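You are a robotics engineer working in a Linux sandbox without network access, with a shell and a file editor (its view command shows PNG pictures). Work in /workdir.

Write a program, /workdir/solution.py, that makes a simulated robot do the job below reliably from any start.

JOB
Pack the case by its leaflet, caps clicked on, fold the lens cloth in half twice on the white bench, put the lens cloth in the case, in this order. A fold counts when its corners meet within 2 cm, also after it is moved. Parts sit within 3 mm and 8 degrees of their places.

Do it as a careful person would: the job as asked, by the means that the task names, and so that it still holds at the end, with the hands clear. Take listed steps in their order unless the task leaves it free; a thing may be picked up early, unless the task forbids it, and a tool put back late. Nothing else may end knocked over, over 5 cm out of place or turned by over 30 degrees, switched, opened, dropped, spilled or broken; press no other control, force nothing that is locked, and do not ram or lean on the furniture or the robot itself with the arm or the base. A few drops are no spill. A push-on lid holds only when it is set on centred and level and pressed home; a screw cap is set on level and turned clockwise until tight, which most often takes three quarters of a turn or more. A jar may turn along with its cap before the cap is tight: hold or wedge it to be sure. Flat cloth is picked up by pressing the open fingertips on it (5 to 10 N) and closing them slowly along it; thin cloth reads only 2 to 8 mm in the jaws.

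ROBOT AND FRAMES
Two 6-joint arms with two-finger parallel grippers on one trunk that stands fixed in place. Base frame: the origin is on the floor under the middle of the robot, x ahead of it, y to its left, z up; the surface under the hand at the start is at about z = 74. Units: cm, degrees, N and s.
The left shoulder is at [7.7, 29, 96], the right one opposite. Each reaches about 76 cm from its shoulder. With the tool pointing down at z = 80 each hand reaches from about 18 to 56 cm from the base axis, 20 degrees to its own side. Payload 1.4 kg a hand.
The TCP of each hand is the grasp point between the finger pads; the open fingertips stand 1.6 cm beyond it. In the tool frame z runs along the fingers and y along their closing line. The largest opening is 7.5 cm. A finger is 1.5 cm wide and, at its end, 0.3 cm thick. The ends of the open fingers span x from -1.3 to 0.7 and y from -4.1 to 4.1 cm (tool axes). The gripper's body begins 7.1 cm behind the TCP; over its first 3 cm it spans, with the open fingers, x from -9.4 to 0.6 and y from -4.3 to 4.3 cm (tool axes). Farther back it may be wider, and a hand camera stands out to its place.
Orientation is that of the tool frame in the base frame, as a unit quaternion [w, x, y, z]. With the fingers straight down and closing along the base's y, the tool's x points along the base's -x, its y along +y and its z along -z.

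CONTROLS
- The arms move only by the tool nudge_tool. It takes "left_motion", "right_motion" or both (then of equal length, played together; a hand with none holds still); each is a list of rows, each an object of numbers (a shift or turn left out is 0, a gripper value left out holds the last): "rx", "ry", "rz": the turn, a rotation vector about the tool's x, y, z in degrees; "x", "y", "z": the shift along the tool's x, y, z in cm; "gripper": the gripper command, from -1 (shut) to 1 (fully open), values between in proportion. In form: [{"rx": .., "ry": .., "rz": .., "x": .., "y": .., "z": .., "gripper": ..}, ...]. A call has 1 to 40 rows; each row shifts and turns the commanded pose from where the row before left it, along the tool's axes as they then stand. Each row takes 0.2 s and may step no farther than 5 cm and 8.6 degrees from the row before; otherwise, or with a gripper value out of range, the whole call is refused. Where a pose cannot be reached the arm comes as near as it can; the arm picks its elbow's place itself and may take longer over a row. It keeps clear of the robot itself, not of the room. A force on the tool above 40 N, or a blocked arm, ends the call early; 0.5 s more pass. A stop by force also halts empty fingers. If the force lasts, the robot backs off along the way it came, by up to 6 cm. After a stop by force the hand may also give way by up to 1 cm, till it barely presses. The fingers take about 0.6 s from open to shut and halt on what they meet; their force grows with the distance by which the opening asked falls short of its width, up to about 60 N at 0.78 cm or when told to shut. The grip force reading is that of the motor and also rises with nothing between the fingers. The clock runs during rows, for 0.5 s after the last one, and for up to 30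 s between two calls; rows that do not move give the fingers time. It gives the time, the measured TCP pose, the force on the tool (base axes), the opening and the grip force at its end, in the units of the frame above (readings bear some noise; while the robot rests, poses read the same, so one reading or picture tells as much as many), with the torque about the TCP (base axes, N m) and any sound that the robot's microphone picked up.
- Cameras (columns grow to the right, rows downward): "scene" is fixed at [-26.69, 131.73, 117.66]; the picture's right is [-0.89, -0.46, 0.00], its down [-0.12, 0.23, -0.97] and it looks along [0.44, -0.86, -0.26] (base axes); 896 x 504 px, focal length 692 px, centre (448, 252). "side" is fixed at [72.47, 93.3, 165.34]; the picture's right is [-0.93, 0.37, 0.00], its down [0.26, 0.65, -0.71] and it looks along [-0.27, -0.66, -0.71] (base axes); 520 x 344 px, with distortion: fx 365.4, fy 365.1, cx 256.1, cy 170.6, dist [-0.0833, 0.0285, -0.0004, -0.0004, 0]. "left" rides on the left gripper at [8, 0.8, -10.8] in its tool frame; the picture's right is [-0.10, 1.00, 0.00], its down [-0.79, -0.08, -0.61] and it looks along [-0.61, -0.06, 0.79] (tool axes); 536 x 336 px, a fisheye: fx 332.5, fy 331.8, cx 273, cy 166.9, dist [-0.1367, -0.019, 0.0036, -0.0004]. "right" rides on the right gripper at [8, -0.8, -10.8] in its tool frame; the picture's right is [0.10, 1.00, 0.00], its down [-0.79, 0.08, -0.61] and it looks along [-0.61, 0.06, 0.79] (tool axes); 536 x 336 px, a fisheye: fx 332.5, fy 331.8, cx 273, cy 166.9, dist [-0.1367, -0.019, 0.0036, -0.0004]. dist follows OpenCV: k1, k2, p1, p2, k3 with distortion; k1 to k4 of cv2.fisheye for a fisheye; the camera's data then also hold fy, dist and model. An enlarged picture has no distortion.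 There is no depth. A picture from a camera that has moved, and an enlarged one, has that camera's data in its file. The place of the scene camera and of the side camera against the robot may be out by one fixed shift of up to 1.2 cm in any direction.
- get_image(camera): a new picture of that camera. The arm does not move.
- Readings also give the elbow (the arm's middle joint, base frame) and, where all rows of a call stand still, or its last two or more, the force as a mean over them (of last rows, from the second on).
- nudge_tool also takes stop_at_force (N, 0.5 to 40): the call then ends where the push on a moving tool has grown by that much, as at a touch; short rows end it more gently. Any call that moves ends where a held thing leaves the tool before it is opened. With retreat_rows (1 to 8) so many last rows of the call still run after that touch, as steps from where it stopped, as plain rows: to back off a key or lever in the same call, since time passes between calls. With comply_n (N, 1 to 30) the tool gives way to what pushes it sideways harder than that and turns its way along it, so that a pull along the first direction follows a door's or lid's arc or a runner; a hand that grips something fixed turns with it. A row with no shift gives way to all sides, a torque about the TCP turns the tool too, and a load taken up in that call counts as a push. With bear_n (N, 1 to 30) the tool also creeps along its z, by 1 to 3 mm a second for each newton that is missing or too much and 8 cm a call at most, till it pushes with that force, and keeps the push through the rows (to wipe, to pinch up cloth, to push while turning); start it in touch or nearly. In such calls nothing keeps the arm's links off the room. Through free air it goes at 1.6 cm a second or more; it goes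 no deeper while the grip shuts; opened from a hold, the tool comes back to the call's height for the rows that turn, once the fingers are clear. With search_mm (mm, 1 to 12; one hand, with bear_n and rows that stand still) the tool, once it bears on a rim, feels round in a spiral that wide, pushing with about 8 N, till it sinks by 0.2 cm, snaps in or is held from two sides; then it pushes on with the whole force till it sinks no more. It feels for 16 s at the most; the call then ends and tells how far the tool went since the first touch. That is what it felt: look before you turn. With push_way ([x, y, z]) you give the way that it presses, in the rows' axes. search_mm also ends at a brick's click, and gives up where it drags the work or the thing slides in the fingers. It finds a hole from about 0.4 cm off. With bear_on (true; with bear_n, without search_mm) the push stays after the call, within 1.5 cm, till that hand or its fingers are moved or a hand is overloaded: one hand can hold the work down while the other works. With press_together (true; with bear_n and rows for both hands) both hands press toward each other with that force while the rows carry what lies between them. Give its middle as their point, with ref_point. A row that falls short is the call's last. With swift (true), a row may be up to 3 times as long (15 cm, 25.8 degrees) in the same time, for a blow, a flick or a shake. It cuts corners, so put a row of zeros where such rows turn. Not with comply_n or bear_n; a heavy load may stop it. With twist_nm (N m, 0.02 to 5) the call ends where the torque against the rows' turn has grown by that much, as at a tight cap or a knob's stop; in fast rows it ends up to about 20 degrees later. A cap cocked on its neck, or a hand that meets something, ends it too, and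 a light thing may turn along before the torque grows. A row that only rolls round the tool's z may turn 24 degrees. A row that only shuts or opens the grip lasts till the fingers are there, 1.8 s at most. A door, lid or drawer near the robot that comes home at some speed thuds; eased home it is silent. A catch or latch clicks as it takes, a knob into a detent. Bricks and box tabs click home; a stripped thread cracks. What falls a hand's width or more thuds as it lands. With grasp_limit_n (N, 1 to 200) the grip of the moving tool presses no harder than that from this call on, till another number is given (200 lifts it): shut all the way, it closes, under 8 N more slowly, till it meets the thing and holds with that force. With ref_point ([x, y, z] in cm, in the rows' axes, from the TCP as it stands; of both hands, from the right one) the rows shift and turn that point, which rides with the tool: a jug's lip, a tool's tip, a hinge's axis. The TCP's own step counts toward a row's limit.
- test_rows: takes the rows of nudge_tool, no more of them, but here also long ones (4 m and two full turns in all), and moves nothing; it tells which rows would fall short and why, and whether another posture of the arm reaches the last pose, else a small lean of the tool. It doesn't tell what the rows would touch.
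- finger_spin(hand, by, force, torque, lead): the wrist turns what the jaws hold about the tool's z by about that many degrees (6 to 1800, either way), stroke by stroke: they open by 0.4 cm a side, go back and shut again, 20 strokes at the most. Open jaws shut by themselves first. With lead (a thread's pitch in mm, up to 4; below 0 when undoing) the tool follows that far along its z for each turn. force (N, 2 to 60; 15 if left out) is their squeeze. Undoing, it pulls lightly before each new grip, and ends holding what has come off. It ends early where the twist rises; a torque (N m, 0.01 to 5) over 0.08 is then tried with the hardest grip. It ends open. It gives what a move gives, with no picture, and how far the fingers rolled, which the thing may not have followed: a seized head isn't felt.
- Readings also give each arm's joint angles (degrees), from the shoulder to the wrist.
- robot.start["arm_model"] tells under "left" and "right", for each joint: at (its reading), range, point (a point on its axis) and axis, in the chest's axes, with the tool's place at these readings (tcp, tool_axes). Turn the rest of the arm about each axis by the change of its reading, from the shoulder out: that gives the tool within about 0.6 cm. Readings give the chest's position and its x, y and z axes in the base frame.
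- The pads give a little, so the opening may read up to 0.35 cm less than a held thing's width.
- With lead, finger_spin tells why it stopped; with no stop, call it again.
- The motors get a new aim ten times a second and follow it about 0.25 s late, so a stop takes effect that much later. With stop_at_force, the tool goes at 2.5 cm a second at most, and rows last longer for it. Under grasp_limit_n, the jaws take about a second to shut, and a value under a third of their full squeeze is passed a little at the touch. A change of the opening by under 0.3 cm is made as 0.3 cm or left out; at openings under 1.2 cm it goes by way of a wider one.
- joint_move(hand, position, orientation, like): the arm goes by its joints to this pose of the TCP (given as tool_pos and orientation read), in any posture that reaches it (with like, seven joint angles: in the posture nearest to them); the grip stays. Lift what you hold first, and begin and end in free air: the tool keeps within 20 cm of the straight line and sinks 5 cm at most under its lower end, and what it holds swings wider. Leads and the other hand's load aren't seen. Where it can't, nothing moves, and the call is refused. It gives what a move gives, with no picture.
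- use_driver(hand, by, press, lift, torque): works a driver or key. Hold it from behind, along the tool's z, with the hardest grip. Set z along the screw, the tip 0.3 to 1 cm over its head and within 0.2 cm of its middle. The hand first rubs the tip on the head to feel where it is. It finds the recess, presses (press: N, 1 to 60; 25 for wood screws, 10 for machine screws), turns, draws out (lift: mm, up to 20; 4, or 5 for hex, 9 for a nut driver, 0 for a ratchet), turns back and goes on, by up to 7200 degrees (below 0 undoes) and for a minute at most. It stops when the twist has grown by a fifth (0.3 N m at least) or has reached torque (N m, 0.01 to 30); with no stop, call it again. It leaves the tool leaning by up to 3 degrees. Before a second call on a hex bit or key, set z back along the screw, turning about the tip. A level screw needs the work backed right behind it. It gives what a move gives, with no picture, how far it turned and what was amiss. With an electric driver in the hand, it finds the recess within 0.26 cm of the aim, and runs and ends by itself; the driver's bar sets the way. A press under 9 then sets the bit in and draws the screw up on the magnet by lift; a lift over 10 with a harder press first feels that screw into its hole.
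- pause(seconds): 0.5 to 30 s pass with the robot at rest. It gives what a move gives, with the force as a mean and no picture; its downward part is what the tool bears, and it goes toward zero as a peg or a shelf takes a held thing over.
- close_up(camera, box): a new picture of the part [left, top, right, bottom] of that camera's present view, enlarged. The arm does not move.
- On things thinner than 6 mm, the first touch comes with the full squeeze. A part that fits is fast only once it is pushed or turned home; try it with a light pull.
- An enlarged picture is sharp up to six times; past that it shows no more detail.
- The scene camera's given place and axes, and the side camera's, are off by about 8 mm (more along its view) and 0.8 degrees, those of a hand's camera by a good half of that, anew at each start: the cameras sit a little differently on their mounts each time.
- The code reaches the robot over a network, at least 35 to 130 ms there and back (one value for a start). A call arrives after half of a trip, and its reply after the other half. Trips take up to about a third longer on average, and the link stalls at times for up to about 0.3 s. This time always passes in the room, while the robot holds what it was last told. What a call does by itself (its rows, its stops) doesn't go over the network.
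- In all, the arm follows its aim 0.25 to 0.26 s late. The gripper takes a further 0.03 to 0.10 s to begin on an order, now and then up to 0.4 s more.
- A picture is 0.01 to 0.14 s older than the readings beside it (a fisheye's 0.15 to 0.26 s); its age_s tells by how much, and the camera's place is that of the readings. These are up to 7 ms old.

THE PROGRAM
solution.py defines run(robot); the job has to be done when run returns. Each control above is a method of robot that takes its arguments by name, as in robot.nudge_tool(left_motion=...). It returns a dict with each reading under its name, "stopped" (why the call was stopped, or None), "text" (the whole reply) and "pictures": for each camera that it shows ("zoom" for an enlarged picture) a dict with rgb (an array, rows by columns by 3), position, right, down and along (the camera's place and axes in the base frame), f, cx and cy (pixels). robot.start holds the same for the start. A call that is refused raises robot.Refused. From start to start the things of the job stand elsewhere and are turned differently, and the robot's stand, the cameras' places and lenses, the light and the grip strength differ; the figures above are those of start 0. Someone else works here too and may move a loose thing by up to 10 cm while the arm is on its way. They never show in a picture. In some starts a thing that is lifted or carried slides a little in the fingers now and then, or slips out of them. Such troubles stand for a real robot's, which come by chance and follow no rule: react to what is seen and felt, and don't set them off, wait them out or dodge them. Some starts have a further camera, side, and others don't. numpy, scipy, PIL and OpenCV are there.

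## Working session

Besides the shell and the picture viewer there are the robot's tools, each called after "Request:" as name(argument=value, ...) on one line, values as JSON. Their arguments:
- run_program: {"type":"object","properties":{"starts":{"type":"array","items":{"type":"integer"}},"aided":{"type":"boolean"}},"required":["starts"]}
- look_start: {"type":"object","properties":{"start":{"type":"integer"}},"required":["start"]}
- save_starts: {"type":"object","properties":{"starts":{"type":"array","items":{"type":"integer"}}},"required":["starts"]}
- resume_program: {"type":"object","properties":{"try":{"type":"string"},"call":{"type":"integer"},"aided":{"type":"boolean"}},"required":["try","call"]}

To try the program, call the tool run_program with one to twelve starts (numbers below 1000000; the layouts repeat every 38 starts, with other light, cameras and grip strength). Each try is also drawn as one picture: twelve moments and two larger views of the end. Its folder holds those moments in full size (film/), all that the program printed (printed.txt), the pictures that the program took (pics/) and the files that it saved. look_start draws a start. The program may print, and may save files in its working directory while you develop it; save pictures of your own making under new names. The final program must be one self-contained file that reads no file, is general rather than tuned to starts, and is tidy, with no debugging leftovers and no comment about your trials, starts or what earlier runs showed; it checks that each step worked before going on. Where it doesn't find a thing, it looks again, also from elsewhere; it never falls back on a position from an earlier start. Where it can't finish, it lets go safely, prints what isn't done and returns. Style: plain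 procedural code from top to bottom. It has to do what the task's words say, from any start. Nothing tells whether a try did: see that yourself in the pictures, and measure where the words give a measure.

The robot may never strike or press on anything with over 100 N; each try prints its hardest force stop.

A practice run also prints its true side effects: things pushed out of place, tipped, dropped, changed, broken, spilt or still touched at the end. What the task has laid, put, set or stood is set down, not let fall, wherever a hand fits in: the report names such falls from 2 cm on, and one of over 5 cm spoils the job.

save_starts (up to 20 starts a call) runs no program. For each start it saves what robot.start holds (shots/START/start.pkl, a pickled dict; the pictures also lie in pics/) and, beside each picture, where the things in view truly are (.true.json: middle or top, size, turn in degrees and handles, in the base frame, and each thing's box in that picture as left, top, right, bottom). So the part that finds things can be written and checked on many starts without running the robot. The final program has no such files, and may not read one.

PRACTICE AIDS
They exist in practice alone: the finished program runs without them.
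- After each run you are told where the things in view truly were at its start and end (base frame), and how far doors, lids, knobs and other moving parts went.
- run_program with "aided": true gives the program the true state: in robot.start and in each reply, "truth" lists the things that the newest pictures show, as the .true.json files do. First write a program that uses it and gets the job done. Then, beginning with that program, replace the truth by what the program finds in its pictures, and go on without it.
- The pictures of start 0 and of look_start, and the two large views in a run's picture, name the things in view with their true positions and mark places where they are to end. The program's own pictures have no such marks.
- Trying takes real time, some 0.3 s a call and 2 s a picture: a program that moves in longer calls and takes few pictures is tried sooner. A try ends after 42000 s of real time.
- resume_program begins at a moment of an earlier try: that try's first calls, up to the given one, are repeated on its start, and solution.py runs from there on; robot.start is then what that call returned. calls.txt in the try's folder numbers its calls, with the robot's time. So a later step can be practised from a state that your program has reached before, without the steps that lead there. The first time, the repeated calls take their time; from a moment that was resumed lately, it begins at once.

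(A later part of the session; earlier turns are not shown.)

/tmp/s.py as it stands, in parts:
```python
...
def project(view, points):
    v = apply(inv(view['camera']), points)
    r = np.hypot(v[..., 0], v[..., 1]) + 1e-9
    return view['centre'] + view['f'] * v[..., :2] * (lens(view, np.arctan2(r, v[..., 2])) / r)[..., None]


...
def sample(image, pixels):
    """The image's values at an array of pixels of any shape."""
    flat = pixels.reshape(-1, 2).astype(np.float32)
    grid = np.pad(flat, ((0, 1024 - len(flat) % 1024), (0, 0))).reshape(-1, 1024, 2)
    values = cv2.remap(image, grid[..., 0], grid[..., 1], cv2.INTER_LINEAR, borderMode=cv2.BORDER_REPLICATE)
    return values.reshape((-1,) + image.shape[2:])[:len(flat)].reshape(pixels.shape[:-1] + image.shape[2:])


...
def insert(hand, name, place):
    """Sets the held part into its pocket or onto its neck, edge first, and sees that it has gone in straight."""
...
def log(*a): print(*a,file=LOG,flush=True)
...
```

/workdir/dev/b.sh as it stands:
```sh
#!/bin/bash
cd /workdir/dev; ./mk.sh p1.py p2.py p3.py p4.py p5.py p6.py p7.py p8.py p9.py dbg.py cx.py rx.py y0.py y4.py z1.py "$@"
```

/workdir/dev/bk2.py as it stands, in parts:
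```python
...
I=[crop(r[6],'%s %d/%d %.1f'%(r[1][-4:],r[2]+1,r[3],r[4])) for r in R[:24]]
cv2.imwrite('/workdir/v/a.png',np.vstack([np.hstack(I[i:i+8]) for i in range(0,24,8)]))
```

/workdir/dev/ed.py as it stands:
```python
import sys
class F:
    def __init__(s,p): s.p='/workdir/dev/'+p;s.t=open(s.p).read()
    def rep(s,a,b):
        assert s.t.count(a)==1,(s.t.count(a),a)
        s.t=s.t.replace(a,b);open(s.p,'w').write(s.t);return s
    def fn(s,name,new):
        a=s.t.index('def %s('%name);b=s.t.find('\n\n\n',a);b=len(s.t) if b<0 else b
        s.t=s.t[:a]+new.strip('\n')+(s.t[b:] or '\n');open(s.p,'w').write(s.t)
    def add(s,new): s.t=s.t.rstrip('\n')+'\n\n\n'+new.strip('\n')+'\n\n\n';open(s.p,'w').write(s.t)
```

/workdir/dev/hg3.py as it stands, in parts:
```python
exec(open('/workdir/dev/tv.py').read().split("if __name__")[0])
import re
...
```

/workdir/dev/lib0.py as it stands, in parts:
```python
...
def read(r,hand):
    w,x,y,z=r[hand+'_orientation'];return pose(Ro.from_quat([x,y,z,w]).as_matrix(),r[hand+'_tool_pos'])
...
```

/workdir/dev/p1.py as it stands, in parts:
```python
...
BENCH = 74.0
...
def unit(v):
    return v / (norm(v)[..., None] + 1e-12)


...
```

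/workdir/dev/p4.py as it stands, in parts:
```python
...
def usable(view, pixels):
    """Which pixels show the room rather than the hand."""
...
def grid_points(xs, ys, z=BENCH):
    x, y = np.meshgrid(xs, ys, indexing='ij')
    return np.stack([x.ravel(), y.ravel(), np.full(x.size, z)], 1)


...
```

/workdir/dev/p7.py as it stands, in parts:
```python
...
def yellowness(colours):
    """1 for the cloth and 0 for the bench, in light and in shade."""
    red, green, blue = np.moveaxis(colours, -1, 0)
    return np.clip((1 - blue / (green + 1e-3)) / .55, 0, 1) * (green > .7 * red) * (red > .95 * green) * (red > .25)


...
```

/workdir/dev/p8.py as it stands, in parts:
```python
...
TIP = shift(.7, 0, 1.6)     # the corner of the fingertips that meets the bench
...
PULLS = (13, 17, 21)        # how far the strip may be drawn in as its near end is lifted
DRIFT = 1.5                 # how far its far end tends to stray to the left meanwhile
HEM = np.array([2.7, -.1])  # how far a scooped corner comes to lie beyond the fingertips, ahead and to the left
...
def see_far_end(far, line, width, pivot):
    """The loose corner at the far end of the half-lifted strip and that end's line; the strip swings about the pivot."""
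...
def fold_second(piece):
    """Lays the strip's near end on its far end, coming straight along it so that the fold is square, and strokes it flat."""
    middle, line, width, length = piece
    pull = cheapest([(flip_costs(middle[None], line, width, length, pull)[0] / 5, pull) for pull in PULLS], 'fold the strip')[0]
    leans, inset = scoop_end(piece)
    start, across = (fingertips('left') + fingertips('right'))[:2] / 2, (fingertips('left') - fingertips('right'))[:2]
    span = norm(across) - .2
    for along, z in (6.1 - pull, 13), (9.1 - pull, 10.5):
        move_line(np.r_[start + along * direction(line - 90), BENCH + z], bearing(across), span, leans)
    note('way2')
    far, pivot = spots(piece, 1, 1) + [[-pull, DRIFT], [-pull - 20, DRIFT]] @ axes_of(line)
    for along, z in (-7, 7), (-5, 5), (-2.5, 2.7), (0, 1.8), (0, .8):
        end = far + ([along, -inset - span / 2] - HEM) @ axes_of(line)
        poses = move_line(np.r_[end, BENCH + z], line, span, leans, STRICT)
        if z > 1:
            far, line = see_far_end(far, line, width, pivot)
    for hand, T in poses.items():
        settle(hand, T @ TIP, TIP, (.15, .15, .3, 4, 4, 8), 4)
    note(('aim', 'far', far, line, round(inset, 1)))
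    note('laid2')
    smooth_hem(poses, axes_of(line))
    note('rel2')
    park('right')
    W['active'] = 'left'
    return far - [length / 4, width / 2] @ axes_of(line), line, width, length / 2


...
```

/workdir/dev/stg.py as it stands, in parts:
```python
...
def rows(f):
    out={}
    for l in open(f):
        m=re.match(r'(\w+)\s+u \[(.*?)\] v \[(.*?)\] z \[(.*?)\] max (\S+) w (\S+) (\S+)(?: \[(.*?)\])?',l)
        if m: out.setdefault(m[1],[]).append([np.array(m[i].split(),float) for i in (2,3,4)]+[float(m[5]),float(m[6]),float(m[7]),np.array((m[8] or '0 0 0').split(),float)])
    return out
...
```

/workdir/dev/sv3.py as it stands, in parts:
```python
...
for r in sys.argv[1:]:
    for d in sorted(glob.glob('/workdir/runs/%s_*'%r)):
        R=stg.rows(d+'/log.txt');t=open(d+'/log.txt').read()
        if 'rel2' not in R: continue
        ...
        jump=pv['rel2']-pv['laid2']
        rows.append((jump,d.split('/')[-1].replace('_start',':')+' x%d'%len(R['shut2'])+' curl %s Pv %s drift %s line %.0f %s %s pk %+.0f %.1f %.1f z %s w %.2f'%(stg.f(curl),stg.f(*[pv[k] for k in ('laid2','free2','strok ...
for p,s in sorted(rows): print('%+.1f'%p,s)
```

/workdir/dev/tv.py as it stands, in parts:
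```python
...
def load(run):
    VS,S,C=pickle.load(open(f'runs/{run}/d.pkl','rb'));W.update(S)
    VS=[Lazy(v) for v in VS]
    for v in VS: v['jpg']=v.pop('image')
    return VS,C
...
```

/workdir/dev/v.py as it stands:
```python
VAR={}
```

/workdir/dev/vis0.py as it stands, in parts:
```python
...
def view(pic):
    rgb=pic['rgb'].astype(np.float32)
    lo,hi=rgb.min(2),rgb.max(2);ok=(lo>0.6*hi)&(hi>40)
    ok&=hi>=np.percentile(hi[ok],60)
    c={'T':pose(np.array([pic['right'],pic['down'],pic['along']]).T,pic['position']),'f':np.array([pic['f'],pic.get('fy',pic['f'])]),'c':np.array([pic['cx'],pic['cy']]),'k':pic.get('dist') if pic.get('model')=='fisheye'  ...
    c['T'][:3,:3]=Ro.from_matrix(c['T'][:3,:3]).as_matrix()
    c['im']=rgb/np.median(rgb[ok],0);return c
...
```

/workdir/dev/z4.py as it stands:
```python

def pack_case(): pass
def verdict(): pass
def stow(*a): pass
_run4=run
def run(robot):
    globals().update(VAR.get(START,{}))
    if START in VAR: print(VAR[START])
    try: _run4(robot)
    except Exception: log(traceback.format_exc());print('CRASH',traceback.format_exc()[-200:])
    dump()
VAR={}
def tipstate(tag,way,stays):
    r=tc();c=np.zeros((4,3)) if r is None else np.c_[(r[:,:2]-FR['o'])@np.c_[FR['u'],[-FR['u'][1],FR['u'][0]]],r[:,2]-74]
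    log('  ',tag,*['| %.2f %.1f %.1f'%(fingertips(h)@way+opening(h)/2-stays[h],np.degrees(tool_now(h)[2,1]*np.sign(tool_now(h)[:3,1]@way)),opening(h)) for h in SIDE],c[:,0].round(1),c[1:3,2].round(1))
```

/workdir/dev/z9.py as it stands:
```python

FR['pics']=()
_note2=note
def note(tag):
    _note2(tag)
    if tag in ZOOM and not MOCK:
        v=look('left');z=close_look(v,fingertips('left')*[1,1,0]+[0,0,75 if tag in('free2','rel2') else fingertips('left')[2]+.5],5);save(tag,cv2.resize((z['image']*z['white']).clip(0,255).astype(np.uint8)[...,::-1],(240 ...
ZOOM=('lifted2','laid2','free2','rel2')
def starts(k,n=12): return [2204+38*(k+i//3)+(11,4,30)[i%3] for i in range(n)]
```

```bash
cd /workdir/dev; cat p7.py; cat tv.py | head -30; cat rx.py | head -30
```

```text
# ---------------------------------------------------------------- seeing the cloth

CELL = .25
MAP_X, MAP_Y = np.arange(10, 95, CELL), np.arange(-55, 75, CELL)


def top_view(views, z=BENCH + .15):
    """The bench seen from above, put together from the views, and where any of them shows it."""
    places = grid_points(MAP_X, MAP_Y, z)
    total, sight = np.zeros((len(places), 3)), np.zeros(len(places))
    for view in views:
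        pixels, eye = project(view, places), view['camera'][:3, 3] - places
        weight = usable(view, pixels) * (30 * eye[:, 2] / norm(eye) ** 2) ** 6
        total += sample(view['image'], pixels) * weight[:, None]
        sight += weight
    return (total / (sight[:, None] + 1e-12)).reshape(len(MAP_X), len(MAP_Y), 3), sight.reshape(len(MAP_X), -1) > .003


def yellowness(colours):
    """1 for the cloth and 0 for the bench, in light and in shade."""
    red, green, blue = np.moveaxis(colours, -1, 0)
    return np.clip((1 - blue / (green + 1e-3)) / .55, 0, 1) * (green > .7 * red) * (red > .95 * green) * (red > .25)


def find_front(views):
    """The x at which the bench begins."""
    image, seen = top_view(views, BENCH)
    pale = (image.min(2) > .55) & (image.min(2) > .8 * image.max(2)) | (yellowness(image) > .5)
    span = abs(MAP_Y - W['scene']['case'][1, 3] - 10) < 40
    off = ((seen & ~pale)[:, span].sum(1) >= .7 * seen[:, span].sum(1))
    nearest = min(T[0, 3] for T in W['scene'].values())
    return MAP_X[off & (MAP_X < nearest)].max(initial=17) + 1


def cloth_outline(views):
    """Points around the largest yellow patch, and those of them beyond which nothing is seen."""
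    image, seen = top_view(views)
    yellow = (seen & (yellowness(image) > .5)).astype(np.uint8)
    contours = cv2.findContours(cv2.morphologyEx(yellow, cv2.MORPH_OPEN, np.ones((3, 3))), cv2.RETR_EXTERNAL,
                                cv2.CHAIN_APPROX_NONE)[0]
    contour = max(contours, key=cv2.contourArea, default=None)
    if contour is None or cv2.contourArea(contour) * CELL ** 2 < 35:
        return np.zeros((0, 2)), np.zeros((0, 2))
    columns, rows = contour[:, 0].T
    outline = np.c_[MAP_X[rows], MAP_Y[columns]]
    return outline, outline[cv2.erode(seen.astype(np.uint8), np.ones((5, 5)))[rows, columns] == 0]


def rectangle(outline, line=90):
    """The smallest rectangle around the points: middle, the axis nearest to the line, width along it, and length."""
    (x, y), sizes, angle = cv2.minAreaRect(outline.astype(np.float32))
    k = round((line - angle) / 90)
    return np.array([x, y]), angle + 90 * k, sizes[k % 2] - .5, sizes[1 - k % 2] - .5


def spots(piece, ahead, across):
    """Points of a rectangle, by shares of its half length and half width."""
    middle, line, width, length = piece
    return (middle + np.multiply.outer(ahead, direction(line - 90)) * length / 2
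            + np.multiply.outer(across, direction(line)) * width / 2)


def see_cloth(hand, piece):
    """Looks at the cloth, which is thought to be this rectangle, till all of its outline is seen."""
    views, need = [], np.ones(8)
    targets = spots(piece, [-1, -1, -1, 0, 1, 1, 1, 0], [-1, 0, 1, 1, 1, 0, -1, -1])
    for attempt in range(8):
        hand, T, worth = best_view([hand] if attempt < 4 else SIDE, np.c_[targets, np.full(len(need), BENCH)], need)
        use(hand)
        travel(hand, T, FULL_OPEN)
        views.append(look(hand))
        outline, unsure = cloth_outline(views)
        if len(unsure) < .01 * len(outline):
            return outline
        need = need * (1 - .8 * worth)
        if len(unsure):
            unsure = unsure[::1 + len(unsure) // 8]
            targets = np.vstack([targets, unsure + 3 * unit(unsure - outline.mean(0))])
            need = np.r_[need / 3, np.ones(len(unsure))]
    raise Trouble('the cloth is not in plain sight')


def see_edge(view, start, along, inward):
    """How far inward of the stretch from start to start + along the view shows an edge of the cloth, or None."""
    across = np.arange(-3, 3.01, .05)
    places = start + np.linspace(0, 1, 15)[:, None, None] * along + across[:, None] * inward
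    pixels = project(view, np.dstack([places, np.full(places.shape[:2], BENCH + .15)]))
    yellow, seen = yellowness(sample(view['image'], pixels)), usable(view, pixels)
    steps = np.where(seen[:, 12:] & seen[:, :-12], yellow[:, 12:] - yellow[:, :-12], 0)
    found = [np.average(across[6:-6], weights=np.maximum(s - .7 * s.max(), 0)) for s in steps if s.max() > .5]
    return np.median(found) if len(found) > 3 else None


def see_corner(view, place, course, leg=1.5, height=.15):
    """The corner of the cloth that lies near the place and points along the course, or None if it is hidden.

    It is the corner of the right angle that just holds the cloth's tip, over legs of the given length.
    """
    steps = np.arange(-3 - leg, 4, .05)
    places = place + steps[:, None, None] * direction(course - 45) + steps[:, None] * direction(course + 45)
    pixels = project(view, np.dstack([places, np.full(places.shape[:2], BENCH + height)]))
    seen = usable(view, pixels)
    yellow = ((yellowness(sample(view['image'], pixels)) > .5) & seen).astype(np.uint8)
    cells = np.argwhere(cv2.morphologyEx(yellow, cv2.MORPH_OPEN, np.ones((5, 5))))
    if not len(cells):
        return None
    i, j = cells[cells.sum(1) > cells.sum(1).max() - leg / .05].max(0)
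    plain = 10 < min(i, j) and max(i, j) < len(steps) - 6 and seen[norm(places - places[i, j]) < .7].all()
    return places[i, j] if plain else None


def cloth_share(view, point, reach):
    """How much of a level patch around the point the view shows to be cloth."""
    patch = grid_points(*(np.linspace(-reach, reach, 9) + point[:2, None]), point[2])
    return (yellowness(sample(view['image'], project(view, patch))) > .5).mean()


"""rectified views: python3 dev/tv.py run cx,cy half n0:n1 [z]"""
import sys,os,pickle;os.chdir('/workdir')
exec(''.join(open(f'dev/p{i}.py').read() for i in range(1,9)))
note=lambda *a:None
np.set_printoptions(precision=2,suppress=True,linewidth=200)
class Lazy(dict):
    def __missing__(s,k):
        if k!='image': raise KeyError(k)
        s[k]=cv2.imdecode(s['jpg'],1).astype(np.float32)/np.float32(s['white']);return s[k]
def load(run):
    VS,S,C=pickle.load(open(f'runs/{run}/d.pkl','rb'));W.update(S)
    VS=[Lazy(v) for v in VS]
    for v in VS: v['jpg']=v.pop('image')
    return VS,C
def rect_view(v,c,half,z=74.2,s=10):
    xs=c[0]+np.arange(half[0],-half[0],-1/s);ys=c[1]+np.arange(half[1],-half[1],-1/s);P=grid_points(xs,ys,z);px=project(v,P)
    im=(sample(v['image'],px)*in_picture(v,px)[:,None]).reshape(len(xs),len(ys),3);im=np.ascontiguousarray((im[...,::-1]*200).clip(0,255).astype(np.uint8))
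    def at(p): return (int((c[1]+half[1]-p[1])*s),int((c[0]+half[0]-p[0])*s))
    for k in range(-40,80,5):
        cv2.line(im,at((k,c[1]+half[1])),at((k,c[1]+half[1]-.6)),(0,0,255));cv2.line(im,at((c[0]+half[0],k)),at((c[0]+half[0]-.6,k)),(0,0,255))
    cv2.drawMarker(im,at((v['tool']@TIP)[:2,3]),(255,0,0),0,10);cv2.putText(im,f"{v['hand']} {v['n']}",(4,22),0,.45,(0,0,255))
    return im
if __name__=='__main__':
    ims=[]
    for a in sys.argv[1:]:
        run,c,ns=a.split(':');VS,C=load(run);c=np.array(eval(c));n0,n1=eval(ns)
        for v in VS:
            if n0<=v['n']<=n1 and v['dist'] is not None: ims.append(rect_view(v,c,(18,12)));print(v['n'],v['hand'],v['camera'][:3,3],(v['tool']@TIP)[:3,3])
    cv2.imwrite('v/a.png',np.hstack(ims))
def resume(robot,run):
    begin(robot);_,S,_=pickle.load(open(f'/workdir/runs/{run}/d.pkl','rb'));W.update(S);W['front']=W['scene']['case'][0,3]-28.3
    for h in SIDE: anchor(h,read_pose(h))
    for h in SIDE:
        W['open view'][h]=look(h)
def state(tag,hands=SIDE,pic=False):
    true_cloth(tag,pic);log('   tips',*[fingertips(h) for h in hands],*[opening(h) for h in hands],*[np.array(W['reply'][h+'_wrist_force']) for h in hands])
```

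```bash
cd /workdir/dev; cat > de.py <<'E'
exec(open('/workdir/dev/tv.py').read().split("if __name__")[0])
import glob,re
sys.path.insert(0,'/workdir/dev');import stg
def ruffle(view,middle):
    steps=np.arange(-4,4,.1)
    pixels=project(view,grid_points(middle[0]+steps,middle[1]+steps,BENCH+1).reshape(len(steps),-1,3))
    colours=sample(view['image'],pixels)
    cloth=cv2.morphologyEx((yellowness(colours/colours[...,:1].clip(.01))>.5).astype(np.uint8),cv2.MORPH_CLOSE,np.ones((7,7)))
    inner=cv2.erode(cloth*usable(view,pixels),np.ones((15,15)))>0
    shade=np.log(colours[...,:2].mean(2)+.05)
    r=abs(cv2.GaussianBlur(shade,(0,0),1)-cv2.GaussianBlur(shade,(0,0),2.5))*inner
    return [(r>t).sum()/100 for t in (.02,.03,.05)],inner.sum()/100,np.hstack([colours[...,::-1]*200,np.dstack([r*4000+inner*30]*3)]).clip(0,255).astype(np.uint8)
out=[]
for r in sys.argv[1:]:
  for d in sorted(glob.glob('/workdir/runs/%s_*'%r)):
    run=d.split('/')[-1]
    try: VS,C=load(run);t=open(d+'/log.txt').read();R=stg.rows(d+'/log.txt');n=int(re.search(r'^rel2 .* (\d+)$',t,re.M)[1])
    except Exception: continue
    v=[v for v in VS if n<=v['n']<=n+2 and v['hand']=='left' and v['dist'] is not None]
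    if not v: continue
    v=v[0];tip=(v['tool']@TIP)[:3,3];f=unit(v['tool'][:2,2])
    sc,a,im=ruffle(v,tip[:2]+1.5*f);u=R['rel2'][0][0]
    out.append((sc[1],run,sc,a,min(u[1:3])-u[[0,3]].mean(),R['rel2'][0][3],im))
out.sort(key=lambda o:-o[0])
for o in out[:14]+[o for o in out[14:] if o[4]<-1.5]: print(o[1],np.array(o[2]),o[3],'%.1f %.1f'%o[4:6])
print(len(out))
ims=[cv2.putText(cv2.resize(o[6],None,fx=2,fy=2),o[1][:3]+':'+o[1][-4:]+' %.1f'%o[4],(2,150),0,.5,(0,0,255)) for o in out[:16]]
cv2.imwrite('/workdir/v/a.png',np.vstack([np.hstack(ims[i:i+4]) for i in range(0,16,4)]))
E
python3 de.py 119 120 121 123 124 125 127 128
```

```text
128_start5175 [15.4  11.47  7.58] 62.87 -5.3 6.4
127_start5047 [14.9  10.24  5.79] 55.3 -5.1 9.8
127_start5099 [7.39 5.28 3.7 ] 64.0 -6.9 7.4
124_start4392 [6.7  4.55 2.13] 60.05 -0.8 2.1
124_start4401 [5.66 4.19 2.87] 56.41 -1.2 1.5
121_start4401 [5.   4.   3.17] 57.19 -0.9 1.7
127_start5076 [4.75 3.98 3.19] 53.43 -1.5 2.4
125_start4468 [2.78 1.75 1.2 ] 62.56 -1.1 1.8
127_start5085 [2.03 1.26 0.55] 57.53 -3.9 7.7
119_start4315 [3.25 1.21 0.07] 50.97 -1.3 2.5
127_start5114 [1.24 0.77 0.5 ] 51.22 -0.3 0.7
119_start4324 [1.21 0.74 0.51] 60.92 -0.3 2.0
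119_start4322 [1.61 0.57 0.03] 47.09 -1.1 3.6
125_start4407 [0.49 0.38 0.27] 47.78 -0.5 1.6
125_start4453 [0.36 0.25 0.18] 53.46 -2.4 3.6
127_start5161 [1.15 0.23 0.11] 52.98 -1.9 2.4
127_start5123 [0.5  0.13 0.  ] 64.0 -3.2 7.0
95
```

View /workdir/v/a.png

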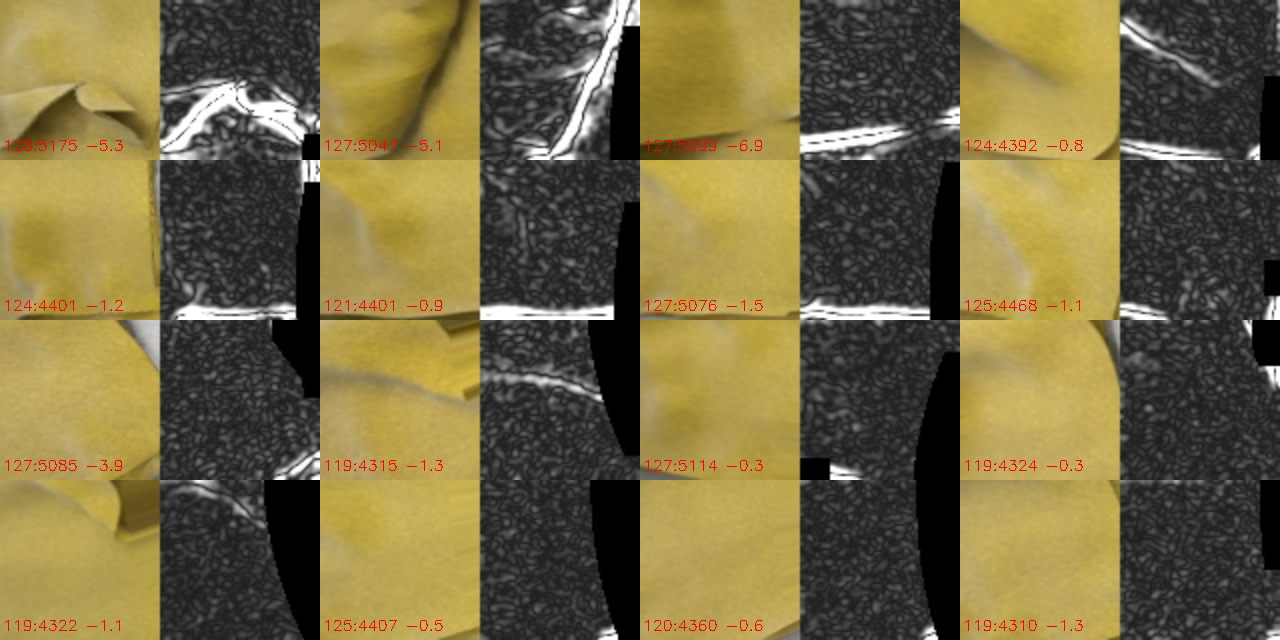

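```bash
cd /workdir/dev; python3 - <<'E'
from ed import F
f=F('p8.py')
f.rep("""    for along, z in (-7, 7), (-5, 5), (-2.5, 2.7), (0, 1.8), (0, .8):
""","""    first_line = far_line = line
    for along, z in (-7, 7), (-5, 5), (-2.5, 2.7), (0, 1.8), (0, .8):
""")
f.rep("""            far, line = see_far_end(far, line, width, pivot)
""","""            far, far_line = see_far_end(far, far_line, width, pivot)
            line = first_line + np.clip(far_line - first_line, -7, 7) * FOLLOW
""")
f.rep("""DRIFT = 1.5 ""","""FOLLOW = 0
DRIFT = 1.5 """)
E
./b.sh z4.py z9.py v.py; python3 -m py_compile ../solution.py && echo ok
```

```text
ok
```

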